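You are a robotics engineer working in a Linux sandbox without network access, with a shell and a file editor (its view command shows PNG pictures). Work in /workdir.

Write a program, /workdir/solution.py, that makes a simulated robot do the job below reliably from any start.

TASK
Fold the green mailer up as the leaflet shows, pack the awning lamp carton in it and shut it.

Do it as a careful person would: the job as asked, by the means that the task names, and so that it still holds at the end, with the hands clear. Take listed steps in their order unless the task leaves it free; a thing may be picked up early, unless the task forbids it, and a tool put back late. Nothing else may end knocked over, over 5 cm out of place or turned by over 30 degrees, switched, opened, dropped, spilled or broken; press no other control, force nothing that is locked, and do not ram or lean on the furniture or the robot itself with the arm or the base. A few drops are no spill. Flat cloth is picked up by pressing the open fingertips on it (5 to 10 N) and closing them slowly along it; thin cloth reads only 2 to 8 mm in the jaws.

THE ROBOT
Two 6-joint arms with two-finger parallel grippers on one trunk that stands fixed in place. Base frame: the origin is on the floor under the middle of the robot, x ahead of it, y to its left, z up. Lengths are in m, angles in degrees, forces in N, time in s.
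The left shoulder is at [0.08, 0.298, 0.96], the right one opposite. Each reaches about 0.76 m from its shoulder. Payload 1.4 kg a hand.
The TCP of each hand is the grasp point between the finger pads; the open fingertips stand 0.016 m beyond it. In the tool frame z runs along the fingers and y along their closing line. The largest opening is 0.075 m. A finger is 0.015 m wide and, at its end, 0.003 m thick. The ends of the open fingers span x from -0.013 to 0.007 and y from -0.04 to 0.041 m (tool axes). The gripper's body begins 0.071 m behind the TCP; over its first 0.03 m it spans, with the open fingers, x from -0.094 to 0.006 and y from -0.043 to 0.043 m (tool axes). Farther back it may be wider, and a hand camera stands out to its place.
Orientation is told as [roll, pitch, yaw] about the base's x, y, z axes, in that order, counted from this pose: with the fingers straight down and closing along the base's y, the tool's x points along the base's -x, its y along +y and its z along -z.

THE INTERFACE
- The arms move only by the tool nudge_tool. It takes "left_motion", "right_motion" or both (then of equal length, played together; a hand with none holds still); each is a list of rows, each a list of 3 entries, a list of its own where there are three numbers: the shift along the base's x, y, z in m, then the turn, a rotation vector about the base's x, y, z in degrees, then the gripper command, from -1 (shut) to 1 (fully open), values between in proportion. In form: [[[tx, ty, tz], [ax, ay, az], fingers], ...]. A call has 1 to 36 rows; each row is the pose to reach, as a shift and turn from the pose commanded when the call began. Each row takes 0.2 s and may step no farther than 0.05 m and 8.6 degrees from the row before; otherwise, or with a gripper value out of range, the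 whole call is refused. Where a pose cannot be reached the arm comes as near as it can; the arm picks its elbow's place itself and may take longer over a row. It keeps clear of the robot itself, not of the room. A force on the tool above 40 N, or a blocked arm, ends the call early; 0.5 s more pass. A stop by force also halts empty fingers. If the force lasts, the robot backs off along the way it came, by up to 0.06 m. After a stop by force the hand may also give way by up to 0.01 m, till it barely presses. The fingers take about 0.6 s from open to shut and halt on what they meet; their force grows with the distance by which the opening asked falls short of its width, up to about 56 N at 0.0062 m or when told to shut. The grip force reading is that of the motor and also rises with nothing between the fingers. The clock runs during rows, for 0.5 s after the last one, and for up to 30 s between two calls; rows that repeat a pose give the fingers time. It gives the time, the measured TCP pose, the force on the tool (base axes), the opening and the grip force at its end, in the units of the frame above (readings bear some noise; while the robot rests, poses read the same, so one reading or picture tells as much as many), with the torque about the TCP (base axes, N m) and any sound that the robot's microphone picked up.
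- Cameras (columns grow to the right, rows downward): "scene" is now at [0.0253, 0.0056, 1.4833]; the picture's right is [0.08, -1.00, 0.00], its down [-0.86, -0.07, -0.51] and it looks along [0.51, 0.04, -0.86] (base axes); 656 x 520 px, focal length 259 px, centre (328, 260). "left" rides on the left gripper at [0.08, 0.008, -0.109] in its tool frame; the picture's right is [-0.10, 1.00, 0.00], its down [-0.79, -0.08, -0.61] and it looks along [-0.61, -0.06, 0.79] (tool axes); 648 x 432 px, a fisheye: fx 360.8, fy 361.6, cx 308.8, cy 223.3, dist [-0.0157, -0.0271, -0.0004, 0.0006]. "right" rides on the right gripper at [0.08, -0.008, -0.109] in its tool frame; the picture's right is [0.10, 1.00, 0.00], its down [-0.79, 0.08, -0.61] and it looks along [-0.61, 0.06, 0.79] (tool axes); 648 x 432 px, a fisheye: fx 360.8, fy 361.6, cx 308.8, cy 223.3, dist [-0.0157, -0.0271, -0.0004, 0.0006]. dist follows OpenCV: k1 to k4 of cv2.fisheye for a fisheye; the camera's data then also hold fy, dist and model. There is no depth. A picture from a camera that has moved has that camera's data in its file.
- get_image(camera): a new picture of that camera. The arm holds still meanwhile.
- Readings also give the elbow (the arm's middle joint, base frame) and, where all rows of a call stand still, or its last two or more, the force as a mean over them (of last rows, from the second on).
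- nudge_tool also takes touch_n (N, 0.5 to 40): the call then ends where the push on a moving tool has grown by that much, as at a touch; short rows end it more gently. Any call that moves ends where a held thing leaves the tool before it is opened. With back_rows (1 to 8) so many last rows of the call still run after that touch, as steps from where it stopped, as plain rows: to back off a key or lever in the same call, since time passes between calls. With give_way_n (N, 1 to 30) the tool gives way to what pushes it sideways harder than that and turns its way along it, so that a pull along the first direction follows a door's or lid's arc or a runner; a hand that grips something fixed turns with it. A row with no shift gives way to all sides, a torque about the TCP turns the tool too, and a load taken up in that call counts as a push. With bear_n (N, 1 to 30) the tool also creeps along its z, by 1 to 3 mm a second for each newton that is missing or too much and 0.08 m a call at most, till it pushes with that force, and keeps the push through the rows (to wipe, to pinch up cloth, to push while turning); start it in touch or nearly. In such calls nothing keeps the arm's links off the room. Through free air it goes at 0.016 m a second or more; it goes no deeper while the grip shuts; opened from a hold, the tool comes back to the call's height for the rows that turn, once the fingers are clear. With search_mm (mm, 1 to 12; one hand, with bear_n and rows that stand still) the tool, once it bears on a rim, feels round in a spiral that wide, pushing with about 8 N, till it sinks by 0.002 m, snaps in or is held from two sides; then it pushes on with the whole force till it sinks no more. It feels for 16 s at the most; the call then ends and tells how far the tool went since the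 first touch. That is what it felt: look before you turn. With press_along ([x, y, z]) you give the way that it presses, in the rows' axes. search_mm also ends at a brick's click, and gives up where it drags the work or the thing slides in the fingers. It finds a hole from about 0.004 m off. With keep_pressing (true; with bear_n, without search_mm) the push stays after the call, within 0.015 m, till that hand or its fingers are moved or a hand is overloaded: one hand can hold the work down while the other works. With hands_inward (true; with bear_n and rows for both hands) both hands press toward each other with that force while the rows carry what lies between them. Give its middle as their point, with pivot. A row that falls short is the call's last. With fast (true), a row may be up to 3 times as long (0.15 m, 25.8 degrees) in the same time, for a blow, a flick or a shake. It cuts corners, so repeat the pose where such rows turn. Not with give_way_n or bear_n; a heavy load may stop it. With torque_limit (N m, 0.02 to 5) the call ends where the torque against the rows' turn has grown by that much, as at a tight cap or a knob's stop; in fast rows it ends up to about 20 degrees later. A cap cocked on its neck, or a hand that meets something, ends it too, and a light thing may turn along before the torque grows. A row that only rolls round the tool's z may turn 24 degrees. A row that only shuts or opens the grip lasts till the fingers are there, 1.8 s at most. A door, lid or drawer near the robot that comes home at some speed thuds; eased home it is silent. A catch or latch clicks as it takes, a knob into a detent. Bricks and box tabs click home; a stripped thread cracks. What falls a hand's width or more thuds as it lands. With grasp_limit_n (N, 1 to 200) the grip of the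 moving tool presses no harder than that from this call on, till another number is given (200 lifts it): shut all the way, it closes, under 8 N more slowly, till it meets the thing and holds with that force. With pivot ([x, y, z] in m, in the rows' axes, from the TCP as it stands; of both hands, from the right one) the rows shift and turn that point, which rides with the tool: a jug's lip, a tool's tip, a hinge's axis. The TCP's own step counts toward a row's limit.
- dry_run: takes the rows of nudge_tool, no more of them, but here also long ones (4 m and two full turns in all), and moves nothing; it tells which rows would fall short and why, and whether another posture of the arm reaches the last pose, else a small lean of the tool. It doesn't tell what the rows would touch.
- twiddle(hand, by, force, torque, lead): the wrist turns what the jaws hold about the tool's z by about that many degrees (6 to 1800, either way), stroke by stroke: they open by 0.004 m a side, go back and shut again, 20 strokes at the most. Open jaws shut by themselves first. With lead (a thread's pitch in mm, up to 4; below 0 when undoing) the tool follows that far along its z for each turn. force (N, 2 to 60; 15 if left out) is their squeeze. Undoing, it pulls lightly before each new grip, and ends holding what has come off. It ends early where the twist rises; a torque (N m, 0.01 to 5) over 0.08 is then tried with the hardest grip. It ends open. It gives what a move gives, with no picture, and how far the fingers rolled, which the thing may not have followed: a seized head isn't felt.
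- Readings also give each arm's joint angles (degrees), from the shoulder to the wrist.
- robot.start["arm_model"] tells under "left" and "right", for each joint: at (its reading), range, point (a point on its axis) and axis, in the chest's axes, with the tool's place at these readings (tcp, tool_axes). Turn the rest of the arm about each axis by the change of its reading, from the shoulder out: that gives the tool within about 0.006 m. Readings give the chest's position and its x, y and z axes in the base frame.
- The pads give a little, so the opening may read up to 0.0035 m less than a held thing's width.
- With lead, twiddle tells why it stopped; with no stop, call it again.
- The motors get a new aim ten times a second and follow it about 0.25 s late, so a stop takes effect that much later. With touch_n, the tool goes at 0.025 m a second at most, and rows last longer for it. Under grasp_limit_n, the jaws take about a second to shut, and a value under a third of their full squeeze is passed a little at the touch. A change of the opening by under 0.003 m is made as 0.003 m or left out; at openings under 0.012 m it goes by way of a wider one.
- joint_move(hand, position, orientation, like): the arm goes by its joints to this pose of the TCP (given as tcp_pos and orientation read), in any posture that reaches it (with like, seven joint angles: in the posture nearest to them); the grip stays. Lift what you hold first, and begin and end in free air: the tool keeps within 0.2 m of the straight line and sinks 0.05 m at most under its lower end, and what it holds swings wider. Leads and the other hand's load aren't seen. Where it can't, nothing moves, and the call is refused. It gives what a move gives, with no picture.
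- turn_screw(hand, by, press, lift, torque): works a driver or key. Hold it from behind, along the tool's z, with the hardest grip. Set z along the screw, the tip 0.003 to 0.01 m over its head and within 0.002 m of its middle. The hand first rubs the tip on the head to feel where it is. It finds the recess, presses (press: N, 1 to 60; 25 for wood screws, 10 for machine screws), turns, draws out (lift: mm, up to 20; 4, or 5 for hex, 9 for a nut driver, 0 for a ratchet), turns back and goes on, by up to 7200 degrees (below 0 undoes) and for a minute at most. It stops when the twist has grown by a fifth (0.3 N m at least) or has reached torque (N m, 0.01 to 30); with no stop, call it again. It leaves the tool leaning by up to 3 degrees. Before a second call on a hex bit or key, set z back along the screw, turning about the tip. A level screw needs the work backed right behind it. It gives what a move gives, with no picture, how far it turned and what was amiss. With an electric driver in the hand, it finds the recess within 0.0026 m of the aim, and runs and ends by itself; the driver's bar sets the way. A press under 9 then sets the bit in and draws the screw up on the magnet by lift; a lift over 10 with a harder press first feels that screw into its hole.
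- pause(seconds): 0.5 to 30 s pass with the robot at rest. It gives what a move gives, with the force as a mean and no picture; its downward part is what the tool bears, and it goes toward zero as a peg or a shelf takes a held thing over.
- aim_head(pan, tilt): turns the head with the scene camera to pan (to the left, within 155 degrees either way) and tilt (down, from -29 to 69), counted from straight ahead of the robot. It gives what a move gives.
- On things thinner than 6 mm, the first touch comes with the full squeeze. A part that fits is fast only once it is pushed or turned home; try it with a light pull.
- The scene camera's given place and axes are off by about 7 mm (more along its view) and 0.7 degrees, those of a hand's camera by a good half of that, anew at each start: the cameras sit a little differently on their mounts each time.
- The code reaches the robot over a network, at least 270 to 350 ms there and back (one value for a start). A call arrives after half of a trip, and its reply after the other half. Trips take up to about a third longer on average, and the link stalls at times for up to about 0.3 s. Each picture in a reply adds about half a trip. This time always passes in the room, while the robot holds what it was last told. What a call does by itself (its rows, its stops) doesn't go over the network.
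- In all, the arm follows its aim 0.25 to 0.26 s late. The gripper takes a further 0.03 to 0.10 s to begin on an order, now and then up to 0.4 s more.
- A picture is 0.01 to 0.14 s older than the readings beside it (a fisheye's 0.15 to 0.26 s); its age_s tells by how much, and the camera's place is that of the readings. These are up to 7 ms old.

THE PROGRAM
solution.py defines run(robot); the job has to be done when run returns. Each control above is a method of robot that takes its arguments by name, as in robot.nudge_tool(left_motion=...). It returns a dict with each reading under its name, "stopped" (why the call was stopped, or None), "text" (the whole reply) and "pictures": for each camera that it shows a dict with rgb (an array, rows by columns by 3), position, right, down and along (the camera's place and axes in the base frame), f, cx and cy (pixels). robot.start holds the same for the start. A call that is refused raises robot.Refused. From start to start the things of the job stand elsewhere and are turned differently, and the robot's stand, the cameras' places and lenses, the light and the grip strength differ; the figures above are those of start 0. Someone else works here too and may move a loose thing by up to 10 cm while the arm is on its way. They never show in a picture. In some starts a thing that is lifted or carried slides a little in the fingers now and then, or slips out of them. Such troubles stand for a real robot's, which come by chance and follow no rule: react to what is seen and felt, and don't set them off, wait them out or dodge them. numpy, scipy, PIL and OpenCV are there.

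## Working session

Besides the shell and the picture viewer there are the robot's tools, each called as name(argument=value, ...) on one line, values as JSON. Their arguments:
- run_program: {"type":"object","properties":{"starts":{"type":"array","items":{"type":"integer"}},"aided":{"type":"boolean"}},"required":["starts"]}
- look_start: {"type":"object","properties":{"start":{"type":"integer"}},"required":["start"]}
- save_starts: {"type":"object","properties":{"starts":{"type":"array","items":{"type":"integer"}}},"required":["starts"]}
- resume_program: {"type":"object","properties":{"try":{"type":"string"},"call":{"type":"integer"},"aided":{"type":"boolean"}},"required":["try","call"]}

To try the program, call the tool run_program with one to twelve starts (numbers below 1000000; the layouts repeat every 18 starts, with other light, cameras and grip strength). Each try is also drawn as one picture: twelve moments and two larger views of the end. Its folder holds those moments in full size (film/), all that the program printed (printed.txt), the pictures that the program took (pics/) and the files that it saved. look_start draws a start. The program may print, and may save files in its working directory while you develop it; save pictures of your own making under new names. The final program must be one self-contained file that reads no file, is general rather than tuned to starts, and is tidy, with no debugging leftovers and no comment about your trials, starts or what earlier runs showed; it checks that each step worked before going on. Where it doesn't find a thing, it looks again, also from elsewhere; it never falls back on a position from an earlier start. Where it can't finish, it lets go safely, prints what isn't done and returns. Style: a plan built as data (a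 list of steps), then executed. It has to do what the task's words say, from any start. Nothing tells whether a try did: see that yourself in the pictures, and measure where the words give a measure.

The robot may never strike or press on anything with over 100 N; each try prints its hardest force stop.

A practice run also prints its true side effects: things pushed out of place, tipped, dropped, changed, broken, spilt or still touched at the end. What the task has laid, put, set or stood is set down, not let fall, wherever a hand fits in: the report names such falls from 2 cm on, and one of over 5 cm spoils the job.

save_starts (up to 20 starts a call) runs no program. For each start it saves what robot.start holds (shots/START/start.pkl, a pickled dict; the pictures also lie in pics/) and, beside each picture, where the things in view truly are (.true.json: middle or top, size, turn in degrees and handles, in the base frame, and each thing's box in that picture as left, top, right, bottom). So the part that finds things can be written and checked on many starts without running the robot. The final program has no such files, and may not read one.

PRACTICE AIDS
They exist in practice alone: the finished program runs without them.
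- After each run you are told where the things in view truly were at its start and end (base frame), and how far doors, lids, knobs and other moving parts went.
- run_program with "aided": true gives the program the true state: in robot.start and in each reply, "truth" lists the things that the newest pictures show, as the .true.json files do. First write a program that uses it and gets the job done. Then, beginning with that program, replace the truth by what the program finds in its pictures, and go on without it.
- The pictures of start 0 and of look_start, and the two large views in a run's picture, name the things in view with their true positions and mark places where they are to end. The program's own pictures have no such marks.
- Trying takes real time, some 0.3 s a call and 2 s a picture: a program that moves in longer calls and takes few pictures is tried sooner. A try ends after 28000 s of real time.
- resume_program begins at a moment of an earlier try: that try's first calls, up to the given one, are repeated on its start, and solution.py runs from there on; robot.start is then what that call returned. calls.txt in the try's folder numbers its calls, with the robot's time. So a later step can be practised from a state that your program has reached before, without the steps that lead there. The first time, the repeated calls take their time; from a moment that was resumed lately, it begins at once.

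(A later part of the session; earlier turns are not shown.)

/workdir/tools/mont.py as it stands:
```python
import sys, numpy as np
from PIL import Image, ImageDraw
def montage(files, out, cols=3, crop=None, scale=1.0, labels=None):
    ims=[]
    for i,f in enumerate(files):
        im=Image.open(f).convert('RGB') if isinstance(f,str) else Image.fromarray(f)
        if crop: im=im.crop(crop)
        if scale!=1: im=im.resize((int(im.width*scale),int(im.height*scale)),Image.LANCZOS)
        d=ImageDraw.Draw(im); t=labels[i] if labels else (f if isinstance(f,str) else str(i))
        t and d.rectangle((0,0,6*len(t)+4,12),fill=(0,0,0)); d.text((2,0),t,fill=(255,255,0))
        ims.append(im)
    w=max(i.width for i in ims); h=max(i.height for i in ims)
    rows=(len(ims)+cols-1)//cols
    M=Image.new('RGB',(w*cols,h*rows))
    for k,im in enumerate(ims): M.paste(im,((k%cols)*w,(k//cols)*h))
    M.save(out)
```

```bash
cd /workdir; cat exp/job.py; cat src/motion.py
```

```text
import pickle
np.set_printoptions(precision=4, suppress=True, linewidth=170)
_out=open('log.txt','w')
def print(*a): _out.write(' '.join(map(str,a))+'\n'); _out.flush()
SIM=globals().get('SIM')
GRID=[vec(0,0,0,a,b,c)*np.pi/180 for a in sorted(np.arange(-7.5,7.6,1.5),key=abs) for b in sorted(np.arange(-7.5,7.6,1.5),key=abs) for c in (0,-4,4)]
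SHORT={'front wall':'front','back wall':'back','lid':'lid','tuck flap':'flap'}
for _s in SIDES:
    SHORT.update({_s+' front ear':_s+' front ear',_s+' back ear':_s+' back ear',_s+' outer wall':_s+' outer',_s+' wall top':_s+' top',_s+' inner wall':_s+' inner',_s+' lid wing':_s+' wing'})
ABBR={n:''.join(w[0] for w in n.split()).upper() if ' ' in n else n for n in PANELS}
class Failed(Exception): pass
class Job(Rig):
    def __init__(self,robot):
        super().__init__(robot); self.angles={n:0.0 for n in PANELS if n!='floor'}; self.when={}; self.calls=0; self.log=[]; self.states={}; self.seen=set(); self.t0=time.time(); self.memo={}; self.shown={}
        self.truth(robot.start); self.box=self.true_box; self.angle=dict(self.angles)
        if not (SIM and SIM.P.get('blind')) and 'STATE' not in globals():
            for s,a in self.arms.items(): a.mount=fit_mount(View(robot.start['pictures'][s]),s,0.075)[0]
        if 'STATE' in globals():
            st=pickle.loads(STATE)
            for s in SIDES: self.arms[s].__dict__.update(st.pop(s))
            self.__dict__.update(st)
    def truth(self,r):
        for t in r.get('truth') or []:
            n=t['name'][13:]
            if t['name']=='green mailer': self.true_box=pose(rz(np.radians(t['yaw'])),[t['centre'][0],t['centre'][1],0.74]); self.tilt=(t['tilt'],round(t['centre'][2]*1e3-741.5))
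            elif n in SHORT: self.angles[SHORT[n]]=t['now']; self.when[SHORT[n]]=self.calls
            elif 'carton' in t['name']: self.carton=t
    def state(self): return pickle.dumps({**{s:vars(self.arms[s]) for s in SIDES},**{k:getattr(self,k) for k in ('calls','seen','box','angle','angles','true_box','memo')}})
    def note(self,r):
        (super().note(r) if 'left_opening' in r else None); self.truth(r); self.calls+=1; self.states[self.calls]=self.state()
        extra=[l for l in r['text'].split('\n') if l.strip() and not l.startswith(('left_','right_','chest','head','time_s','stops so far','left joints','right joints'))]
        if extra and not r.get('pictures'): print('   TEXT',self.calls,' '.join(extra)[:230])
        self.log.append(dict(call=self.calls,want={s:a.want for s,a in self.arms.items()},offset={s:a.offset for s,a in self.arms.items()},r=r,box=self.true_box,angles=dict(self.angles)))
    def go(self,arm,*ways,step=FAST,degrees=0,must=True,**kw):
        ways=[w.but(pace=min(w.pace,step)) for w in ways]
        for w in ways:
            q,room=solve(arm.side,self.box@w.T)
            if room<0 and not SIM: print('   NO ROOM',arm.side,np.degrees(q).round()); break
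        ok=self.move({arm:[w.carried(self.box) for w in ways]},**kw); self.expect(ok or not must,'stopped'); return ok
    def expect(self,ok,what):
        if not ok: raise Failed(what)
    def now(self,arm): return arm.wanted().carried(inverse(self.box))
    def tips(self,arm):
        T=inverse(self.true_box)@(SIM.body(arm.side+'T') if SIM else arm.measured())
        return apply(T,vec(0,0,TIP))
    def show(self,tag,**kw):
        if not SIM and globals().get('PICS') and tag not in ('tilted','pinched','caught','landed','narrowed','stage'):
            for c in PICS: self.note(self.robot.get_image(camera=c))
        B=self.true_box
        print(f"[{self.calls}] {tag} {self.reply['time_s']:.0f}s @{B[0,3]*1e3:.0f},{B[1,3]*1e3:.0f},{np.degrees(np.arctan2(B[1,0],B[0,0])):.0f}"+(f' tilt{self.tilt}' if self.tilt[0] or abs(self.tilt[1])>1 else ''),
              ' '.join(f"{s[0]}{(self.tips(a)*1e3).round().astype(int).tolist()}w{a.opening*1e3:.0f}".replace(' ','') for s,a in self.arms.items() if self.tips(a)[2]<0.2),
              ' '.join(f'{ABBR[k]}={v:.0f}' for k,v in self.angles.items() if abs(v-self.shown.get(k,0))>2.5))
        if SIM and SIM.P.get('contacts'): print('      ',' '.join(f'{a}|{b}:{f:.1f}' for (a,b),f in sorted(SIM.contacts().items(),key=lambda x:-x[1])[:12] if f>0.4 and 'carton' not in a).replace('left','L').replace('right','R'))
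        self.shown={k:v if abs(v-self.shown.get(k,0))>2.5 else self.shown.get(k,0) for k,v in self.angles.items()}
        if SIM and SIM.P.get('film'): SIM.film.append((tag,SIM.shot(**{**SIM.P.get('view',{}),**kw})))
    def look(self,arm):
        s=arm.side
        if SIM and SIM.P.get('blind'):
            self.note(self.robot.pause(seconds=0.2)); self.box=self.true_box; self.angle=dict(self.angles); e=SIM.P.get('err',0)
            arm.offset=solve(s,pose(p=SIM.rng.normal(0,e,3))@SIM.body(s+'T'))[0]-arm.joints; return
        r=self.robot.get_image(camera=s); self.note(r); V=View(r['pictures'][s]); self.box=self.true_box; self.angle=dict(self.angles)
        first=s not in self.seen; self.seen.add(s); q=arm.joints; M=arm.mount; dq0=arm.offset; C0=inverse(arm.measured()@M)@self.box; x0=np.zeros(6)
        if first:
            k=best_overlap(V,[nudged(x)@C0 for x in GRID],fold(self.angle))
            F=Fit([(V,lambda x:nudged(x)@C0)],lambda x:self.angle,[0.015]*3+[0.07]*3,GRID[k],reaches=(24,16,10,6))
            x0=solve(s,self.box@inverse(nudged(F.x)@C0)@inverse(M))[0]-q-dq0
        F=Fit([(V,lambda x:inverse(forward(s,q+dq0+x)@M)@self.box)],lambda x:self.angle,np.radians([1,1,1,2,2,2])*(3 if first else 0.6),x0,reaches=(20,12,6,3))
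        before=arm.measured()
        if F.count>30: arm.offset=dq0+F.x
        print('   look',s,F.count,round(F.rms,2),np.degrees(arm.offset).round(1),'moved',(self.box[:3,:3].T@(arm.measured()-before)[:3,3]*1000).round(1))
        self.states[self.calls]=self.state()
    def refresh(self): self.box=self.true_box; self.angle=dict(self.angles)
def run(robot):
    job=Job(robot)
    try: main(job)
    except Failed as e: job.show('FAILED '+str(e))
    except Exception:
        import traceback; print(traceback.format_exc())
    if not SIM: pickle.dump(dict(log=job.log,states=job.states),open('log.pkl','wb')); print('real',round(time.time()-job.t0))
    return job


UP, RIGHT, AWAY = vec(0, 0, 1), vec(1, 0, 0), vec(0, 1, 0)
OPEN, TIP = 0.075, 0.0155
FAST, STEADY, GENTLE = 0.047, 0.015, 0.004
JOINT_FRICTION = np.radians([0.4, 0.88, 0.95, 1.05, 0.95, 1.0])
JOINT_STIFFNESS = vec(75, 75, 75, 13, 13, 10)


class Way:
    """A point on a hand's way: the tool's pose, the opening, the force and moment with which the fingertips push,
    and the longest row by which it is approached."""

    def __init__(self, T, opening, push=(0, 0, 0), twist=(0, 0, 0), pace=FAST):
        self.T, self.opening, self.push, self.twist, self.pace = T, opening, vec(*push), vec(*twist), pace

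    def carried(self, M):
        return self.but(T=M @ self.T, push=M[:3, :3] @ self.push, twist=M[:3, :3] @ self.twist)

    def but(self, shift=(0, 0, 0), **changes):
        return Way(**{**vars(self), "T": pose(p=shift) @ self.T, **changes})

    def toward(self, other, t):
        return Way(blend(self.T, other.T, t), other.opening if other.opening == 0 else
                   (1 - t) * self.opening + t * other.opening,
                   (1 - t) * self.push + t * other.push, (1 - t) * self.twist + t * other.twist)


def way(tip, R, opening, finger=None, **more):
    """The fingertips' middle at `tip`, or the inner edge of the end of the finger that lies toward `finger`."""
    across = 0 if finger is None else np.sign(R[:, 1] @ finger) * opening / 2
    return Way(pose(R, tip - R @ vec(0, across, TIP)), opening, **more)


def leaning(toward, degrees, camera):
    """Tool axes with the wrist leaning from the vertical toward a level direction."""
    a = np.radians(degrees)
    return aim(-np.sin(a) * unit(toward) - np.cos(a) * UP, camera)


def about(point, axis, degrees):
    R = turn(unit(axis) * np.radians(degrees))
    return pose(R, point - R @ point)


class Arm:
    """One arm: what it was told, what it reads, and how its true joint angles differ from those."""

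    def __init__(self, side, reply):
        self.side, self.out = side, MIRROR[side] * RIGHT
        self.offset = np.zeros(6)
        self.note(reply)
        self.asked = self.opening
        self.restart(reply)

    def note(self, reply):
        self.joints = solve(self.side, read_pose(reply, self.side))[0]
        self.opening, self.squeeze = reply[self.side + "_opening"], reply[self.side + "_gripper_force"]

    def restart(self, reply):
        self.command, self.want, self.aim = read_pose(reply, self.side), self.joints, self.joints
        self.lead, self.push, self.twist = np.zeros(6), np.zeros(3), np.zeros(3)

    def catch_up(self):
        """Infers what the arm is commanded to, after the robot has cut a motion short."""
        self.want, self.push, self.twist = self.joints, np.zeros(3), np.zeros(3)
        self.aim = self.joints + JOINT_FRICTION * self.lead
        self.command = forward(self.side, self.aim)

    def measured(self):
        return forward(self.side, self.joints + self.offset)

    def wanted(self):
        return Way(forward(self.side, self.want + self.offset), self.asked, self.push, self.twist)

    def command_for(self, goal):
        """The pose to command so that the soft joints, against their friction, bring the tool to the goal."""
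        q = np.clip(solve(self.side, goal.T)[0] - self.offset, JOINT_LOW, JOINT_HIGH)
        self.lead = np.clip(self.lead + (q - self.want) / np.radians(0.25), -1, 1)
        self.want, self.asked, self.push, self.twist = q, goal.opening, goal.push, goal.twist
        self.aim = np.clip(q + JOINT_FRICTION * self.lead + self.strain(q, goal), JOINT_LOW, JOINT_HIGH)
        return forward(self.side, self.aim)

    def strain(self, q, goal):
        """How far the joints yield under the push of a way."""
        wrench = np.r_[goal.push, goal.twist + np.cross(TIP * goal.T[:3, 2], goal.push)]
        return jacobian(self.side, q).T @ wrench / JOINT_STIFFNESS if wrench.any() else 0.0


class Rig:
    """The robot's two arms."""

    def __init__(self, robot):
        self.robot, self.reply = robot, robot.start
        self.arms = {side: Arm(side, robot.start) for side in SIDES}

    def note(self, reply):
        self.reply = reply
        for arm in self.arms.values():
            arm.note(reply)
            if reply["stopped"]:
                arm.restart(reply)

    def other(self, arm):
        return self.arms["left" if arm.side == "right" else "right"]

    def move(self, ways, grip=None):
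        """Takes each arm through its list of ways, given in the base frame; tells whether it got through unstopped."""
        count = max(map(len, ways.values()))
        ways = {arm: [arm.wanted()] + path + path[-1:] * (count - len(path)) for arm, path in ways.items()}
        rows = {arm: [] for arm in ways}
        last = {arm: arm.command for arm in ways}

        def parts(pairs, length, angle):
            return max(int(max(d / length, np.degrees(a) / angle)) + 1 for d, a in (gap(A, B) for A, B in pairs))

        for k in range(count):
            n = parts([(path[k].T, path[k + 1].T) for path in ways.values()], min(p[k + 1].pace for p in ways.values()), 8)
            for i in range(n):
                goals = {arm: arm.command_for(path[k].toward(path[k + 1], (i + 1) / n)) for arm, path in ways.items()}
                m = parts([(last[arm], goals[arm]) for arm in ways], 0.049, 8.4)
                for arm in ways:
                    rows[arm] += [(blend(last[arm], goals[arm], (j + 1) / m), arm.asked) for j in range(m)]
                last = goals
        for k in range(0, max(map(len, rows.values())), 36):
            motions = {"grasp_limit_n": grip} if grip else {}
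            for arm in ways:
                C, arm.command = arm.command, rows[arm][k:k + 36][-1][0]
                motions[arm.side + "_motion"] = [
                    [(T[:3, 3] - C[:3, 3]).tolist(), np.degrees(rotvec(T[:3, :3] @ C[:3, :3].T)).tolist(),
                     float(np.clip(2 * opening / OPEN - 1, -1, 1))] for T, opening in rows[arm][k:k + 36]]
            self.note(self.robot.nudge_tool(**motions))
            if self.reply["stopped"]:
                return False
            if "out of reach" in self.reply["text"]:
                for arm in ways:
                    arm.catch_up()
                return False
        return True
```

```bash
cd /workdir; for s in 25 31; do echo "#### $s"; grep -v look runs/023_start$s/log.txt | cut -c1-210 | sed -n '/== 12/,$p'; done; for s in 13 9; do echo "#### $s"; grep -v look runs/023_start$s/log.txt | cut -c1-210 | tail -22; done
```

```text
#### 25
== 12 hold right 
[81] holds 157s @321,164,-90 l[-238,-46,149]w75 r[28,-26,4]w0 
== 13 raise_back left 
   option 5 of 11 0.007
[86] pinched 167s @321,164,-91 l[-103,167,16]w2 r[28,-25,4]w0 
[87] stage 170s @320,165,-90 tilt(1, 2) l[-99,152,70]w2 r[28,-26,5]w0 back=28
      to 45 short 10.8 gain 1.25 ff [-0.  -2.1  2.1] lag 0.024
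[88] stage 172s @320,165,-90 tilt(1, 2) l[-99,151,70]w2 r[28,-26,5]w0 
      to 45 short 10.6 gain 1.5 ff [-0.  -2.6  2.6] lag 0.026
[89] stage 173s @320,165,-90 tilt(1, 2) l[-99,151,71]w2 r[28,-26,5]w0 
      to 45 short 10.0 gain 1.75 ff [ 0.  -3.2  3.2] lag 0.027
[91] stage 176s @313,168,-86 tilt(2, 2) l[-98,137,91]w2 r[27,-25,5]w0 back=44 lid=-12 LW=98
      to 70 short 6.9 gain 1.8 ff [ 0.  -7.2  2.5] lag 0.063
[92] stage 178s @312,169,-86 tilt(2, 2) l[-97,137,91]w2 r[28,-25,5]w0 
      to 70 short 5.9 gain 1.8 ff [ 0.  -7.4  2.6] lag 0.064
[93] stage 179s @312,169,-86 tilt(2, 2) l[-98,137,91]w2 r[28,-25,5]w0 
      to 70 short 5.5 gain 1.8 ff [ 0.  -7.4  2.6] lag 0.063
[95] stage 183s @289,166,-83 l[-100,130,88]w3 r[28,-10,4]w0 back=53 lid=-19
      to 95 short -4.2 gain 1.8 ff [  0.  -11.   -0.9] lag 0.085
   TEXT 96 stopped in row 7 (left hand): the arm was blocked; the commanded pose is now the measured one
[97] cut short 185s @287,167,-82 tilt(2, 4) l[-97,135,95]w2 r[27,-11,8]w0 back=49 lid=-10
[98] swept 185s @287,167,-82 tilt(2, 4) l[-97,135,95]w2 r[27,-11,8]w0 
[100] rests 189s @261,165,-85 tilt(2, 2) l[-103,164,47]w2 r[28,17,9]w0 back=19 lid=-0
== 14 let_go right 
== 15 move_on left 
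[103] dragged 194s @413,171,-91 tilt(1, 0) l[-104,161,50]w2 r[34,-130,127]w0 lid=-3
[105] let go 197s @413,171,-91 l[-97,153,118]w30 r[33,-130,128]w0 LW=95
== 16 park right 
== 17 pry left right inner
   option 1 of 22 0.026
[111] landed 210s @413,171,-91 l[211,-10,-2]w75 
[112] narrowed 212s @413,170,-91 l[209,-8,1]w60 
   press -10.2 (38, 4) 0
[113] tilted 215s @413,170,-91 l[198,-7,21]w59 RT=7 RI=35
[115] pried 218s @413,171,-91 l[218,-8,78]w75 RT=-0 RI=12
== 18 pry left front
   option 1 of 22 0.014
[120] landed 228s @413,171,-91 l[-36,-111,-1]w75 
[121] narrowed 230s @409,172,-91 l[-36,-104,0]w60 
   press -15.0 (38, 4) 0
[122] tilted 233s @407,172,-91 l[-37,-83,0]w10 
[124] pried 236s @406,171,-90 l[-40,-108,73]w75 
[129] landed 244s @406,171,-90 l[-35,-110,-2]w75 
   press -15.0 (38, 0) 1
[130] tilted 250s @401,171,-90 l[-36,-79,-5]w0 lid=-6
[132] pried 252s @400,170,-90 l[-39,-109,72]w75 
[137] landed 260s @400,170,-90 l[-35,-112,-2]w75 
[138] narrowed 262s @396,171,-90 l[-36,-105,0]w59 
   press -15.0 (38, 0) 0
[139] tilted 265s @394,171,-89 l[-39,-84,-1]w13 
[141] pried 268s @393,170,-89 l[-39,-107,73]w75 
[142] FAILED pry 268s @393,170,-89 l[-39,-107,73]w75 
real 1017
#### 31
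== 12 hold right 
[88] holds 169s @326,169,-91 l[-240,-42,151]w75 r[29,-25,2]w0 
== 13 raise_back left 
   option 6 of 11 0.008
[93] pinched 178s @326,169,-91 l[-101,166,14]w2 r[29,-25,2]w0 
[94] stage 181s @322,172,-89 tilt(3, 4) l[-96,152,70]w2 r[29,-25,4]w0 front=3 back=26
      to 45 short 8.6 gain 1.25 ff [-0.  -2.1  2.1] lag 0.02
[95] stage 183s @322,172,-89 tilt(3, 4) l[-96,152,71]w2 r[29,-25,4]w0 
      to 45 short 7.9 gain 1.5 ff [-0.  -2.6  2.6] lag 0.021
[96] stage 184s @322,172,-89 tilt(3, 4) l[-96,152,71]w2 r[29,-25,4]w0 
      to 45 short 7.7 gain 1.75 ff [ 0.  -3.2  3.2] lag 0.023
[98] stage 188s @314,176,-85 tilt(3, 4) l[-92,138,88]w2 r[30,-23,5]w0 back=42 lid=-12
      to 70 short 3.6 gain 1.8 ff [ 0.  -7.2  2.5] lag 0.056
[99] stage 190s @300,176,-81 tilt(1, 2) l[-92,126,89]w3 r[30,-22,3]w0 back=56 lid=-22
      to 95 short -4.5 gain 1.8 ff [  0.  -11.   -0.9] lag 0.082
   TEXT 100 stopped in row 7 (left hand): the arm was blocked; the commanded pose is now the measured one
[101] cut short 192s @296,175,-79 tilt(2, 4) l[-91,129,96]w2 r[28,-21,7]w0 lid=-15
[102] swept 192s @296,175,-79 tilt(2, 4) l[-91,129,96]w2 r[28,-21,7]w0 
[104] rests 196s @271,169,-80 tilt(2, 2) l[-97,162,49]w2 r[26,4,8]w0 back=22 lid=-1
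== 14 let_go right 
== 15 move_on left 
[107] dragged 201s @416,168,-90 l[-99,157,52]w2 r[25,-133,124]w0 lid=-4 flap=3
[109] let go 204s @416,168,-90 l[-87,146,125]w30 r[25,-133,124]w0 
== 16 park right 
== 17 pry left right inner
   option 2 of 22 0.028
[115] landed 217s @416,168,-90 l[212,-12,1]w75 
[116] narrowed 218s @416,168,-90 l[210,-11,3]w60 RI=4
   press -9.5 (38, 8) 0
[117] tilted 222s @416,169,-90 l[204,-8,21]w57 RT=4 RI=38
[119] pried 224s @415,170,-90 l[221,-8,77]w75 RT=-1 RI=13
== 18 pry left front
   option 1 of 22 0.013
[124] landed 234s @415,170,-90 l[-34,-114,1]w75 front=-0
   TEXT 125 stopped in row 2 (left hand): the force on the tool passed its limit at 40 N (the readings are from after the stop); the commanded pose is now the measured one
[126] FAILED stopped 235s @412,171,-89 l[-35,-107,5]w65 lid=-7
real 876
#### 13
== 0 park right 
== 1 pry left left inner
[6] landed 10s @307,184,-85 l[-209,-1,-1]w75 
   TEXT 7 stopped in row 2 (left hand): the force on the tool passed its limit at 40 N (the readings are from after the stop); the commanded pose is now the measured one
[8] FAILED stopped 12s @308,181,-85 l[-213,-2,1]w58 
real 39
#### 9
[6] landed 10s @292,256,-86 l[-208,-1,0]w75 
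[7] narrowed 12s @292,257,-86 l[-208,0,1]w60 LI=3
   TEXT 8 left hand out of reach, approached as far as the arm can: row 12 (row 12: the arm would meet the robot's body; short by 0.004 m and 5.0 degrees)
   press -15.0 (38, 0) 0
[8] tilted 15s @292,256,-86 l[-199,0,15]w57 LT=5 LI=29
[10] pried 17s @292,251,-85 l[-198,-7,60]w75 LT=-1 LI=7
   option 0 of 22 0.004
[15] landed 24s @292,250,-85 l[-189,-22,3]w74 LI=4
   TEXT 16 left hand out of reach, approached as far as the arm can: row 15 (row 15: the arm would meet the robot's body; short by 0.003 m and 2.0 degrees)
   press -15.0 (38, 0) 1
[16] tilted 28s @292,250,-85 l[-203,-19,0]w40 
[18] pried 30s @292,251,-85 l[-175,0,51]w75 LI=7
   option 0 of 22 0.006
   TEXT 23 stopped in row 12 (left hand): the force on the tool passed its limit at 43 N (the readings are from after the stop); the commanded pose is now the measured one
[24] landed 42s @289,263,-85 l[-185,-2,5]w74 LI=4
[25] narrowed 43s @289,262,-85 l[-192,-1,2]w58 
   TEXT 26 left hand out of reach, approached as far as the arm can: row 5 (row 5: the arm would meet the robot's body; short by 0.006 m and 5.0 degrees)
   press -15.0 (38, 0) 0
[26] tilted 45s @289,263,-85 l[-184,-1,3]w44 
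[28] pried 46s @289,263,-85 l[-191,-1,62]w75 LI=7
[29] FAILED pry 46s @289,263,-85 l[-191,-1,62]w75 
real 179
```

```bash
cd /workdir
grep -v look runs/023_start25/log.txt | cut -c1-170 | sed -n '/== 6/,/== 13/p' | grep -v "to .* short"; cat tools/bx.sh tools/sum.sh tools/tl.sh; cat sim/run.py; grep -c . runs/023_start25/calls.txt; sed -n 84,87p runs/023_start25/calls.txt | cut -c1-200
```

```text
== 6 hold right 
   option 6 of 12 0.023
[45] holds 83s @321,164,-90 l[-242,-39,150]w75 r[31,187,4]w0 
== 7 sweep left left wing
   option 2 of 11 0.034
[50] started 93s @321,164,-90 l[-145,207,13]w0 r[31,187,3]w0 LW=25
[51] stage 96s @321,164,-90 l[-118,206,27]w0 r[31,188,3]w0 LW=59
[52] stage 98s @321,164,-90 l[-96,205,26]w0 r[31,188,3]w0 LW=104
[53] stage 100s @321,164,-90 l[-72,203,16]w0 r[31,188,3]w0 LW=160
[54] stage 101s @321,164,-90 l[-66,201,8]w0 r[31,188,3]w0 LW=172
[55] swept 101s @321,164,-90 l[-66,201,8]w0 r[31,188,3]w0 
[57] left 105s @321,164,-90 l[-133,201,118]w0 r[31,188,3]w0 LW=95
== 8 stand_by right 
   option 1 of 6 0.063
== 9 hold left 
[63] holds 120s @321,164,-90 l[-20,181,3]w0 r[243,-41,149]w75 
== 10 sweep right right wing
   option 2 of 11 0.02
[68] started 130s @321,164,-90 l[-20,181,3]w0 r[143,206,16]w0 RW=27
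[69] stage 132s @321,164,-90 l[-20,181,3]w0 r[119,206,38]w0 RW=64
[70] stage 134s @321,164,-90 l[-20,181,3]w0 r[92,205,43]w0 RW=101
[71] stage 136s @321,164,-90 l[-20,181,3]w0 r[69,205,31]w0 RW=136
[72] stage 138s @321,164,-90 l[-20,181,3]w0 r[60,203,8]w0 RW=172
[73] swept 138s @321,164,-90 l[-20,181,3]w0 r[60,203,8]w0 
[75] left 141s @321,164,-90 l[-20,181,3]w0 r[132,202,115]w0 RW=93
== 11 stand_by left 
== 12 hold right 
[81] holds 157s @321,164,-90 l[-238,-46,149]w75 r[28,-26,4]w0 
== 13 raise_back left 
#!/bin/bash
# usage: bx.sh out.py files...
o=$1; shift; cd /workdir; cat src/kin.py src/cam.py src/model.py src/body.py src/fit.py src/mount.py src/motion.py exp/job.py "$@" > $o
#!/bin/bash
# usage: sum.sh prog "opts" starts... : one line per start
p=$1; o=$2; shift; shift; echo "$@" | tr ' ' '\n' | xargs -P2 -I{} sh -c "python3 /workdir/sim/run.py $p {} $o > /tmp/o{}.txt 2>&1"
for s in "$@"; do f=/tmp/o$s.txt; if grep -q "FAILED\|Traceback" $f; then echo "$s FAIL $(grep '^==' $f | tail -1) | $(grep 'TEXT' $f | grep -v click | tail -1 | cut -c12-100) | $(grep 'FAILED\|Error' $f | tail -1 | cut -c1-110)"; else echo "$s ok clicks=$(grep -c click $f) $(grep '^END' $f | cut -c1-170) $(grep '^sim' $f | cut -c1-9)"; fi; done
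#!/bin/bash
# usage: tl.sh "pattern" starts... : show own-sim logs from a pattern on
p=$1; shift; for s in "$@"; do echo "## $s"; if grep -q "^== $p " /tmp/o$s.txt; then sed -n "/^== $p /,\$p" /tmp/o$s.txt; else tail -9 /tmp/o$s.txt; fi | grep -v "look\|^$" | cut -c1-${W:-150}; done
"""usage: run.py prog.py start [k=v ...]"""
import sys,time,os
sys.path[:0]=['/workdir/sim','/workdir/tools']
from world import *
from mont import montage
def trial(prog,start,out=None,extra={},**par):
    W=World(start,**par); out=out or f'/tmp/sim{start}'; os.makedirs(out,exist_ok=True); src=open(prog).read(); os.chdir(out)
    G={'SIM':W,**extra}; exec(compile(src,prog,'exec'),G); W.job=G['run'](W); return W,G
if __name__=='__main__':
    par={k:(v if k in('st','arm') else eval(v)) for k,v in (a.split('=',1) for a in sys.argv[3:])}; t=time.time(); par.setdefault('film',1); par.setdefault('blind',1); keep=par.pop('keep',20)
    if 'st' in par: par['angles']=json.load(open('/workdir/sim/states.json'))[str(par.pop('st'))]
    W,G=trial(os.path.abspath(sys.argv[1]),int(sys.argv[2]),**par)
    print(open('log.txt').read()); print('sim',round(W.d.time),'real',round(time.time()-t),{k:round(v,2) for k,v in W.P.items() if k in('k','mu_f','mu_c','sett')})
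    if W.film: montage([f for _,f in W.film][-keep:],'/workdir/out/film.png',cols=4,labels=[l for l,_ in W.film][-keep:])
    if getattr(W,'cuts',None): montage(W.cuts[-35:],'/workdir/out/cut.png',cols=7,labels=['']*35)
142
84 163.2 s get_image
85 165.4 s nudge_tool
86 167.1 s nudge_tool
87 170.4 s nudge_tool
```

```bash
cd /workdir; cat sim/world.py | cut -c1-260
```

```text
"""Stand-in for the robot and the mailer, for developing motions."""
import pickle,json,os,copy,mujoco
from scipy.spatial import ConvexHull
for f in ['kin','cam','model','body']: exec(open(f'/workdir/src/{f}.py').read())
KP=vec(75,75,75,13,13,10); BAND=np.radians([0.4,0.88,0.95,1.05,0.95,1.0])
LONG={'front':'front wall','back':'back wall','lid':'lid','flap':'tuck flap'}
for s in SIDES: LONG.update({s+' front ear':s+' front ear',s+' back ear':s+' back ear',s+' outer':s+' outer wall',s+' top':s+' wall top',s+' inner':s+' inner wall',s+' wing':s+' lid wing'})
LENGTH={'front':.21,'back':.21,'lid':.193,'flap':.185,'ear':.058,'outer':.133,'top':.127,'inner':.127,'wing':.12}
def S(a): return ' '.join(f'{x:.6g}' for x in np.ravel(a))
def slab(rows): return np.array([(x,y,z) for z,x0,x1,y0,y1 in rows for x in (x0,x1) for y in (y0,y1)])
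def boxv(c,h): return np.array(c)+np.array([(a,b,d) for a in(-1,1) for b in(-1,1) for d in(-1,1)])*h
def cyl(a,b,r,n=10):
    a,b=vec(*a),vec(*b); R=aim(b-a,(0.3,0.9,0.2)); ring=np.array([R@vec(np.cos(t),np.sin(t),0)*r for t in np.arange(n)*2*np.pi/n]); return np.vstack([a+ring,b+ring])
FINGER=[slab([(0.016,-.0076,.006,0,.0025),(-.0111,-.026,.006,0,.0073)]),slab([(-.0111,-.026,.006,.0002,.0073),(-.033,-.045,.006,.0008,.016)]),slab([(-.033,-.045,.006,.0008,.016),(-.055,-.075,.006,.001,.025),(-.07,-.094,.006,.001,.027)])]
def layout(i):
    T={}
    for c in ['scene','left','right']:
        for t in json.load(open(f'/workdir/shots/{i%18}/pics/000_{c}.true.json'))['things']: T[t['name']]=t
    return T
class World:
    class Refused(Exception): pass
    def __init__(self,start,aided=True,seed=None,place=None,angles={},**par):
        rng=self.rng=np.random.default_rng(start if seed is None else seed); self.aided=aided
        P=self.P=dict(k=rng.uniform(.8,1.3),mu_f=rng.uniform(.48,.62),mu_c=rng.uniform(.42,.5),neg=-175,limit=175,sett=rng.uniform(.58,.6),offs=1.0,imp=10,noslip=3,click=12,mass=0.48); P.update(par)
        self.start0=pickle.load(open(f'/workdir/shots/{start%18}/start.pkl','rb')); L=layout(start)
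        m=L['green mailer']; x,y,yaw=place or (*m['centre'][:2],m['yaw']); self.meshes=[]; self.look={}
        def geom(name,V,colour,attr): self.meshes.append(f'<mesh name="{name}" vertex="{S(V)}"/>'); self.look[name]=(V,colour); return f'<geom name="{name}" type="mesh" mesh="{name}" {attr}/>'
        def panel(n):
            parent,pt,ax,outline=PANELS[n]; o=np.array(outline); V=np.array([(*p,z) for p in o for z in (0,CARD)])
            area=abs(np.sum(o[:,0]*np.roll(o[:,1],-1)-o[:,1]*np.roll(o[:,0],-1)))/2
            j=f'<joint name="{n}" pos="{S((*pt,CARD/2))}" axis="{S((*ax,0))}" range="{P["neg"]} {P["limit"]}" armature="2e-5" solreflimit="0.005 1" solimpfriction="0.99 0.99 0.001"/>' if parent else '<freejoint name="floor"/>'
            at='' if parent else f'pos="{x} {y} 0.7401" euler="0 0 {yaw}"'
            return f'<body name="{n}" {at}>'+j+geom(n,V,(62,128,78),f'mass="{area*P["mass"]}" friction="{P["mu_c"]}" contype="1" conaffinity="1"')+''.join(panel(c) for c in PANELS if PANELS[c][0]==n)+'</body>'
        def arm(s):
            bit=2 if s=='left' else 4; A=f'contype="{bit}" conaffinity="{7-bit}" mass="0.001" priority="1" friction="0.5"'; dark=(38,38,40); k=[0]
            def g(V,a=A,c=dark): k[0]+=1; return geom(f'{s}{k[0]}',V,c,a)
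            def J(i,pos,ax,mass): return f'<body name="{s}L{i}" pos="{S(pos)}" gravcomp="1"><inertial pos="0 0 0" mass="{mass}" diaginertia="1e-3 1e-3 1e-3"/><joint name="{s}J{i}" axis="{ax}" armature="{0.05 if i<3 else 0.01}" damping="{KP[i]*0.09}" frictionlo
            F=''.join(f'<body name="{s}F{i}" gravcomp="1"><inertial pos="0 0 0" mass="0.05" diaginertia="2e-5 2e-5 2e-5"/><joint name="{s}F{i}" type="slide" axis="0 {sg} 0" range="-0.002 0.0375" armature="0.3" damping="30"/>'+''.join(g(V*(1,sg,1),A.replace('"0
            hand=g(boxv((-.044,0,-.08),(.05,.043,.01)))+g(cyl((-.044,0,-.09),(-.044,0,-.195),.03))+g(boxv((-.083,0,-.101),(.014,.012,.011)))+g(boxv((.035,0,-.119),(.05,.006,.005)))+g(boxv((.092,-.008*MIRROR[s],-.121),(.011,.011,.011)))
            return (J(0,arm_base(s),'0 0 1',1)+J(1,(.02,0,0),'0 1 0',1)+g(cyl((0,0,0),(0,0,.264),.04),'contype="0" conaffinity="0"',(230,225,220))+J(2,(0,0,.264),'0 1 0',.8)+g(cyl((0,0,0),(.22,0,.05),.035),A,(230,225,220))
                +J(3,(.245,0,.06),'0 1 0',.5)+g(cyl((0,-.035,0),(0,.035,0),.03))+g(cyl((.04,0,-.074),(.092,0,-.074),.029))+J(4,(0,0,-.074),'-1 0 0',.3)+J(5,(0,0,0),'0 0 -1',.3)
                +f'<body name="{s}T" pos="{S(DOWN@WRIST_TO_TCP)}" quat="0 0 1 0" gravcomp="1"><inertial pos="-0.04 0 -0.1" mass="0.3" diaginertia="5e-4 5e-4 5e-4"/>'+hand+F+'</body>'*7)
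        def loose(n,t,half,mass,col): return f'<body name="{n}" pos="{t["centre"][0]} {t["centre"][1]} {0.7435+half[2]}" euler="0 0 {t["yaw"]}"><freejoint name="{n}"/>'+geom(n,boxv((0,0,0),half),col,f'mass="{mass}" friction="0.5"')+'</body>'
        things=loose('carton',L['awning lamp carton'],(.065,.026,.016),.08,(225,200,60))
        if 'drill bit' in L: things+=loose('bit',L['drill bit'],(.052,.003,.003),.02,(90,70,40))
        self.look['table']=(boxv((.5,.05,.72),(.42,.7,.02)),(205,168,120)); self.look['platform']=(boxv((-.05,0,.825),(.195,.42,.027)),(50,50,52))
        bodies=panel('floor')+arm('left')+arm('right')
        xml=f'''<mujoco><option timestep="0.002" cone="elliptic" impratio="{P['imp']}" integrator="implicitfast" noslip_iterations="{P['noslip']}"><flag multiccd="enable"/></option>
<default><geom solref="0.005 1" solimp="0.95 0.99 0.001"/></default><asset>{''.join(self.meshes)}</asset><worldbody><geom name="table" type="plane" size="2 2 0.1" pos="0 0 0.74" friction="{P['mu_c']}"/>{bodies}{things}</worldbody>
<contact>{''.join(f'<pair geom1="table" geom2="{s}{k}" friction="1 1 0.003 0.0001 0.0001" solref="0.005 1" solimp="0.95 0.99 0.001"/>' for s in SIDES for k in (1,4))}{''.join(f'<exclude body1="{s} outer" body2="{s} inner"/>' for s in SIDES)}</contact>
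<equality>{'<weld body1="floor" solref="0.01 1"/>' if P.get('weld') else ''}{''.join(f'<joint joint1="{s}F0" joint2="{s}F1" solref="0.005 1" solimp="0.99 0.999 0.001"/>' for s in SIDES)}</equality>
<actuator>{''.join(f'<position joint="{s}J{i}" kp="{KP[i]}"/>' for s in SIDES for i in range(6))}{''.join(f'<position joint="{s}F{i}" kp="18000" forcelimited="true" forcerange="-56 56"/>' for s in SIDES for i in range(2))}</actuator></mujoco>'''
        m=self.m=mujoco.MjModel.from_xml_string(xml); d=self.d=mujoco.MjData(m)
        self.names=[n for n in PANELS if n!='floor']; self.jid=np.array([m.joint(n).id for n in self.names]); self.qa=m.jnt_qposadr[self.jid]; da=m.jnt_dofadr[self.jid]
        self.K=np.array([LENGTH[n.split()[-1]] for n in self.names])*P['k']; m.jnt_stiffness[self.jid]=self.K; m.dof_damping[da]=self.K*0.03; m.dof_frictionloss[da]=self.K*np.radians(P.get('band',2.5))
        self.set=np.zeros(len(self.names)); self.latched={s:False for s in SIDES}
        for n,a in angles.items(): i=self.names.index(n); d.qpos[self.qa[i]]=self.set[i]=np.radians(a)
        self.aq={s:m.joint(s+'J0').qposadr[0] for s in SIDES}; self.cmd={}; self.aim={}; self.goal={}; self.grip={}; self.limit={}; self.gpos={}; self.dq={}; self.wob={}; self.mount={}; self.camerr={}
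        for k,s in enumerate(SIDES):
            self.dq[s]=np.radians(rng.normal(0,1,6)*[1,.7,.9,1.8,2.5,3])*P['offs']; self.wob[s]=rng.normal(0,1,(6,6))*np.radians(.25)*P['offs']
            self.cmd[s]=read_pose(self.start0,s); q=self.q0=solve(s,self.cmd[s])[0]; self.aim[s]=q.copy(); self.goal[s]=q.copy(); d.qpos[self.aq[s]:self.aq[s]+6]=q+self.off(s,q); d.qpos[self.aq[s]+6:self.aq[s]+8]=.0375
            self.grip[s]=self.gpos[s]=.075; self.limit[s]=56
            self.mount[s]=inverse(self.cmd[s])@View(self.start0['pictures'][s]).T; self.camerr[s]=pose(turn(rng.normal(0,.004,3)*P['offs']),rng.normal(0,.002,3)*P['offs'])
        self.camerr['scene']=pose(turn(rng.normal(0,.007,3)*P['offs']),rng.normal(0,.004,3)*P['offs']); self.head=list(self.start0['head pan, tilt']); self.sceneT=View(self.start0['pictures']['scene']).T
        self.events=[]; self.film=[]; self.rays={}; self.calls=0; self.hard=0; self.touched=set(); self.sound=[]; self.ontick=None; self.peak=np.zeros(len(self.names))
        self.planes={}
        for n,(V,c) in self.look.items(): e=np.unique(ConvexHull(V).equations.round(6),axis=0); self.planes[n]=(e,V.mean(0),np.linalg.norm(V-V.mean(0),axis=1).max(),vec(*c))
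        self.wait(0.3); self.d.time=0; self.origin={n:self.body(n) for n in ('carton','bit') if n in self.look}
        self.start=self.reply(None); self.start['pictures']={c:self.picture(c) for c in ('scene','left','right')}
    def off(self,s,q): return self.dq[s]+self.wob[s]@np.sin(q)
    def body(self,n): b=self.d.body(n); return pose(b.xmat.reshape(3,3),b.xpos)
    def q(self,s): t=self.d.qpos[self.aq[s]:self.aq[s]+6]; return t-self.off(s,t-self.dq[s])
    def opening(self,s): return float(self.d.qpos[self.aq[s]+6:self.aq[s]+8].sum())
    def angles(self): return dict(zip(self.names,np.degrees(self.d.qpos[self.qa])))
    def tick(self):
        m,d=self.m,self.d; th=d.qpos[self.qa]; y=np.radians(15); c=self.P['sett']; self.peak=np.maximum(self.peak,th)
        self.set=np.where(th>y,np.maximum(self.set,c*(th-y)),np.where(th<-y,np.minimum(self.set,c*(th+y)),self.set))
        back=np.radians(18); self.set=np.where(self.set>0,np.minimum(self.set,np.maximum(th+back,0)),np.maximum(self.set,np.minimum(th-back,0)))
        m.qpos_spring[self.qa]=self.set
        for n,a in self.P.get('pin',{}).items(): i=self.names.index(n); m.qpos_spring[self.qa[i]]=np.radians(a); m.jnt_stiffness[self.jid[i]]=6
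        for k,s in enumerate(SIDES):
            ii=[self.names.index(f'{s} {n}') for n in ('outer','top','inner')]; a=np.degrees(th[ii])
            if not self.latched[s] and abs(a[0]-90)<self.P['click'] and abs(a.sum()-270)<self.P['click']*.7: self.latched[s]=True; m.jnt_stiffness[self.jid[ii]]=8; self.sound.append('click'); self.note(s+' click')
            if self.latched[s]: m.qpos_spring[self.qa[ii]]=np.pi/2
            self.aim[s]+=(self.goal[s]-self.aim[s])*0.13; d.ctrl[6*k:6*k+6]=self.aim[s]+self.off(s,self.aim[s])
            lim=self.limit[s]; w=self.opening(s); want=self.grip[s]-(0.0062 if self.grip[s]<1e-4 else 0); rate=0.02*(0.125 if lim>=56 or want>self.gpos[s] else 0.075 if lim>=8 else 0.025)
            self.gpos[s]=max(self.gpos[s]+np.clip(want-self.gpos[s],-rate,rate),w-0.0065); d.ctrl[12+2*k:14+2*k]=self.gpos[s]/2; m.actuator_forcerange[12+2*k:14+2*k]=(-min(lim,56),56)
        mujoco.mj_step(m,d,10)
        if self.ontick: self.ontick(self)
        if getattr(self,'cut',None) and round(d.time/0.02)%self.cut[0]==0: self.section(*self.cut[1:])
    def wait(self,t):
        for _ in range(int(round(t/0.02))): self.tick()
    def note(self,t): self.events.append(f'{self.d.time:.0f}s call {self.calls}: {t}')
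    def wrench(self,s): q=self.q(s); J=jacobian(s,q); return -np.linalg.solve(J@J.T+1e-5*np.eye(6),J@(KP*(self.aim[s]-q)))
    def load(self,s):
        mujoco.mj_rnePostConstraint(self.m,self.d); b=self.m.body(s+'L0').id; return float(np.linalg.norm(self.d.cfrc_ext[b:b+9,3:].sum(0)))
    def contacts(self):
        out={}; f=np.zeros(6)
        for i,c in enumerate(self.d.contact):
            a,b=sorted((self.m.geom(c.geom1).name,self.m.geom(c.geom2).name)); mujoco.mj_contactForce(self.m,self.d,i,f)
            if f[0]>0.02: out[a,b]=out.get((a,b),0)+f[0]
        return out
    def reply(self,stopped,text=''):
        r=dict(stopped=stopped,text=text+' '.join(self.sound),time_s=round(self.d.time,1)); self.sound=[]; r['head pan, tilt']=list(self.head)
        for k,s in enumerate(SIDES):
            q=self.q(s); T=forward(s,q); W=self.wrench(s); g=MIRROR[s]; a=np.degrees(q)
            r.update({s+'_tcp_pos':T[:3,3].round(4).tolist(),s+'_orientation':Rotation.from_matrix(T[:3,:3]@DOWN).as_euler('xyz',degrees=True).round(1).tolist(),s+'_wrist_force':W[:3].round(1).tolist(),s+'_moment':W[3:].round(2).tolist(),
                s+'_opening':round(max(0,self.opening(s)),4),s+'_gripper_force':round(max(0,-self.d.actuator_force[12+2*k]),1),s+'_joint angles':np.round([g*a[0],a[1],0,a[2]+90,a[3]+90,g*a[4]+90,g*a[5]],1).tolist()})
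        if self.aided:
            def thing(n,T,h): return dict(name=n,centre=apply(T,(0,0,h)).tolist(),yaw=np.degrees(np.arctan2(T[1,0],T[0,0])),tilt=round(np.degrees(np.arccos(min(1,T[2,2])))))
            r['truth']=[thing('green mailer',self.body('floor'),CARD/2),thing('awning lamp carton',self.body('carton'),0)]+[dict(name='green mailer '+LONG[n],now=round(a,1)) for n,a in self.angles().items()]
        r['pictures']={}; return r
    def shortfall(self,P,G):
        Q={}
        for s in SIDES:
            Q[s],room=solve(s,P[s])
            if room<-0.003: return Q,f'{s}: out of reach {np.degrees(Q[s]).round()}'
        B={s:balls(s,Q[s],G[s]) for s in SIDES}
        for s in SIDES:
            if body_clearance(s,B[s])<0: return Q,f"{s}: the arm would meet the robot's body"
        return Q,('the arm would meet the other arm' if arm_clearance(B['left'],B['right'])<-0.005 else None)
    def nudge_tool(self,left_motion=None,right_motion=None,grasp_limit_n=None):
        M={s:r for s,r in zip(SIDES,(left_motion,right_motion)) if r}; n=len(next(iter(M.values()))); self.calls+=1
        assert 1<=n<=36 and all(len(r)==n for r in M.values())
        C=dict(self.cmd); rows={s:[pose(turn(np.radians(a))@C[s][:3,:3],C[s][:3,3]+t) for t,a,g in r] for s,r in M.items()}
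        for s in M:
            for A,B in zip([C[s]]+rows[s],rows[s]):
                dd,a=gap(A,B)
                if dd>0.0501 or a>np.radians(8.61): raise self.Refused('row too long')
            if any(abs(g)>1 for _,_,g in M[s]): raise self.Refused('gripper value')
            if grasp_limit_n: self.limit[s]=grasp_limit_n
        self.wait(0.18); stopped=None; text=''; short=[]; G0={s:self.opening(s) for s in SIDES}
        for i in range(n):
            P={s:rows[s][i] if s in M else C[s] for s in SIDES}; only=all(gap(P[s],self.cmd[s])[0]<1e-6 and gap(P[s],self.cmd[s])[1]<1e-5 for s in M); changed=False
            for s in M: g=(M[s][i][2]+1)*0.0375; changed|=abs(g-self.grip[s])>1e-4; self.grip[s]=g
            Q,why=self.shortfall(P,G0)
            if why:
                short.append(i+1); reason=why
                Q={s:np.clip(Q[s],JOINT_LOW,JOINT_HIGH) if 'reach' in why and s in Q else self.goal[s] for s in SIDES}; P={s:forward(s,Q[s]) if s in M else P[s] for s in SIDES}
            A=dict(self.goal); self.cmd=P; steps=max(10,int(max(np.abs(Q[s]-A[s]).max() for s in M)/0.025))
            for k in range(steps+(80 if only and changed else 0)):
                if k>=steps and all(abs(self.d.qvel[self.m.joint(s+'F0').dofadr[0]])<0.003 for s in M): break
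                for s in M: self.goal[s]=A[s]+(Q[s]-A[s])*min(1,(k+1)/steps)
                self.tick()
                if k%5==4:
                    for s in M:
                        F=self.load(s); lag=gap(forward(s,self.aim[s]),forward(s,self.q(s)))[0]; slow=np.abs(self.d.qvel[self.m.joint(s+'J0').dofadr[0]:][:6]).max()<0.2; self.hard=max(self.hard,F); self.lag=max(getattr(self,'lag',0),lag); F=min(F,np.linalg.nor
                        if F>38 or (slow and lag>0.078): stopped=f'stopped in row {i+1} ({s}): {F:.0f} N, lag {lag:.3f} '+' '.join(f'{a}|{b}:{f:.0f}' for (a,b),f in sorted(self.contacts().items(),key=lambda x:-x[1])[:5]).replace('left','L').replace('right','R'
                    if stopped: break
            if stopped:
                self.note(stopped)
                for s in SIDES: self.goal[s]=self.q(s); self.cmd[s]=forward(s,self.goal[s])
                break
            if short: break
        if short: text=''.join(f"{s} hand out of reach, approached as far as the arm can: rows {', '.join(map(str,short))} ({reason})\n" for s in M)
        self.wait(0.5); r=self.reply(stopped,text+(stopped or '')); self.wait(0.18); return r
    def pause(self,seconds):
        self.calls+=1; self.wait(min(seconds,3)+0.35); self.d.time+=max(0,seconds-3); th=self.d.qpos[self.qa]
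        if seconds>3: c=(self.P['sett']+0.075*min(1,seconds/30))*(th-np.radians(15)); self.set=np.where((th>0.3)&(self.set>0),np.maximum(self.set,c),self.set)
        return self.reply(None)
    def aim_head(self,pan,tilt):
        self.calls+=1; H=lambda p,t: pose(rz(np.radians(p))@ry(np.radians(t)),(0,0,1.51)); self.sceneT=H(pan,tilt)@inverse(H(*self.head))@self.sceneT; self.head=[pan,tilt]; self.wait(1); return self.reply(None)
    def get_image(self,camera): self.calls+=1; self.wait(0.25); r={k:v for k,v in self.reply(None).items() if k in('truth','text','stopped')}; r['pictures']={camera:self.picture(camera)}; self.wait(0.25); return r
    def picture(self,c):
        p=dict(self.start0['pictures'][c]); T=self.sceneT if c=='scene' else forward(c,self.q(c))@self.mount[c]; p.update(position=T[:3,3],right=T[:3,0],down=T[:3,1],along=T[:3,2])
        if c not in self.rays: h,w=p['rgb'].shape[:2]; self.rays[c]=View(p).rays(np.dstack(np.meshgrid(np.arange(w),np.arange(h)))).astype(np.float32)
        if self.P.get('blind'): p['rgb']=p['rgb']*0; return p
        p['rgb']=self.render((T if c=='scene' else self.body(c+'T')@self.mount[c])@self.camerr[c],self.rays[c],hide=(c+'10',c+'11') if c!='scene' else ()); return p
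    def render(self,T,rays,hide=()):
        h,w=rays.shape[:2]; D=rays.reshape(-1,3); depth=np.full(len(D),9,np.float32); img=np.full((len(D),3),150,np.float32); sun=unit((-.3,.35,1))
        coarse=rays[4::8,4::8]; cell=(np.minimum(np.arange(h)//8,coarse.shape[0]-1)[:,None]*coarse.shape[1]+np.minimum(np.arange(w)//8,coarse.shape[1]-1)).ravel(); coarse=coarse.reshape(-1,3)
        def cast(d,n,b):
            a=d@n.T; t=b/np.where(np.abs(a)<1e-9,1e-9,a); enter=np.where(a<0,t,-9); k=enter.argmax(1); t0=enter[np.arange(len(k)),k]; return t0,k,(t0<np.where(a>=0,t,9).min(1))&(t0>0.004)
        for name,(e,c,r,col) in self.planes.items():
            if name in hide: continue
            B=np.eye(4) if name in('table','platform') else self.body(self.m.body(self.m.geom(name).bodyid[0]).name); C=inverse(B)@T
            n=(e[:,:3]@C[:3,:3]).astype(np.float32); b=(-e[:,3]-e[:,:3]@C[:3,3]).astype(np.float32); far=np.linalg.norm(c-C[:3,3])+r
            fat=b+np.float32(far*0.03); idx=np.flatnonzero((cast(coarse,n,fat)[2]|(fat.min()>-0.005))[cell])
            if not len(idx): continue
            t,k,hit=cast(D[idx],n,b); hit&=t<depth[idx]; N=e[:,:3]@B[:3,:3].T
            depth[idx[hit]]=t[hit]; img[idx[hit]]=(col*(0.55+0.45*np.maximum(N@sun,0)+0.1*N[:,0]**2)[:,None])[k[hit]]
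        return np.clip(cv2.GaussianBlur(img.reshape(h,w,3),(0,0),0.7),0,255).astype(np.uint8)
    def shot(self,eye=(-.35,-.45,.4),size=(330,250),f=420,at=(0,0.03,0.05)):
        B=self.body('floor'); B=pose(rz(np.arctan2(B[1,0],B[0,0])),(B[0,3],B[1,3],.74)); e=apply(B,eye); R=aim(apply(B,at)-e,(0,0,-1))@rz(-np.pi/2)
        X,Y=np.meshgrid(np.arange(size[0])-size[0]/2,np.arange(size[1])-size[1]/2); rays=np.dstack([X/f,Y/f,np.ones_like(X)]); rays/=np.linalg.norm(rays,axis=2,keepdims=True)
        return self.render(pose(R,e),rays.astype(np.float32),hide=('platform','left12','left13','right12','right13'))
    def section(self,axis,centre,sides,names,scale=900):
        """cross-section sketch: axis 0 = u-z, 1 = v-z"""
        B=self.body('floor'); B=inverse(pose(rz(np.arctan2(B[1,0],B[0,0])),(B[0,3],B[1,3],.74))); w,h=190,170; img=np.full((h,w,3),255,np.uint8)
        def px(P): return np.column_stack([(P[:,axis]-centre)*scale+w/2,h-8-P[:,2]*scale])
        def draw(V,c): cv2.polylines(img,[cv2.convexHull(np.int32(px(V)*8))],True,c,1,cv2.LINE_AA,3)
        cv2.line(img,(0,h-8),(w,h-8),(150,110,60))
        for n in names: draw(apply(B@self.body(n),self.look[n][0]),(0,130,0) if 'ear' not in n else (230,150,0))
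        for s in sides:
            for k in range(1,8):
                g=self.m.geom(f'{s}{k}'); draw(apply(B@self.body(self.m.body(g.bodyid[0]).name),self.look[g.name][0]),(0,0,0))
            a=self.job_.arms[s] if hasattr(self,'job_') else None
        C=self.contacts(); t=[f"{a.replace('right','R').replace('left','L')[:9]}|{b.replace('right','R').replace('left','L')[:9]} {f:.0f}" for (a,b),f in sorted(C.items(),key=lambda x:-x[1]) if f>0.8 and 'table' not in (a,b)][:3]
        for i,x in enumerate([f'{self.d.time:.1f}']+t): cv2.putText(img,x,(2,9+10*i),cv2.FONT_HERSHEY_PLAIN,0.75,(200,0,0))
        self.cuts=getattr(self,'cuts',[])+[img]
```

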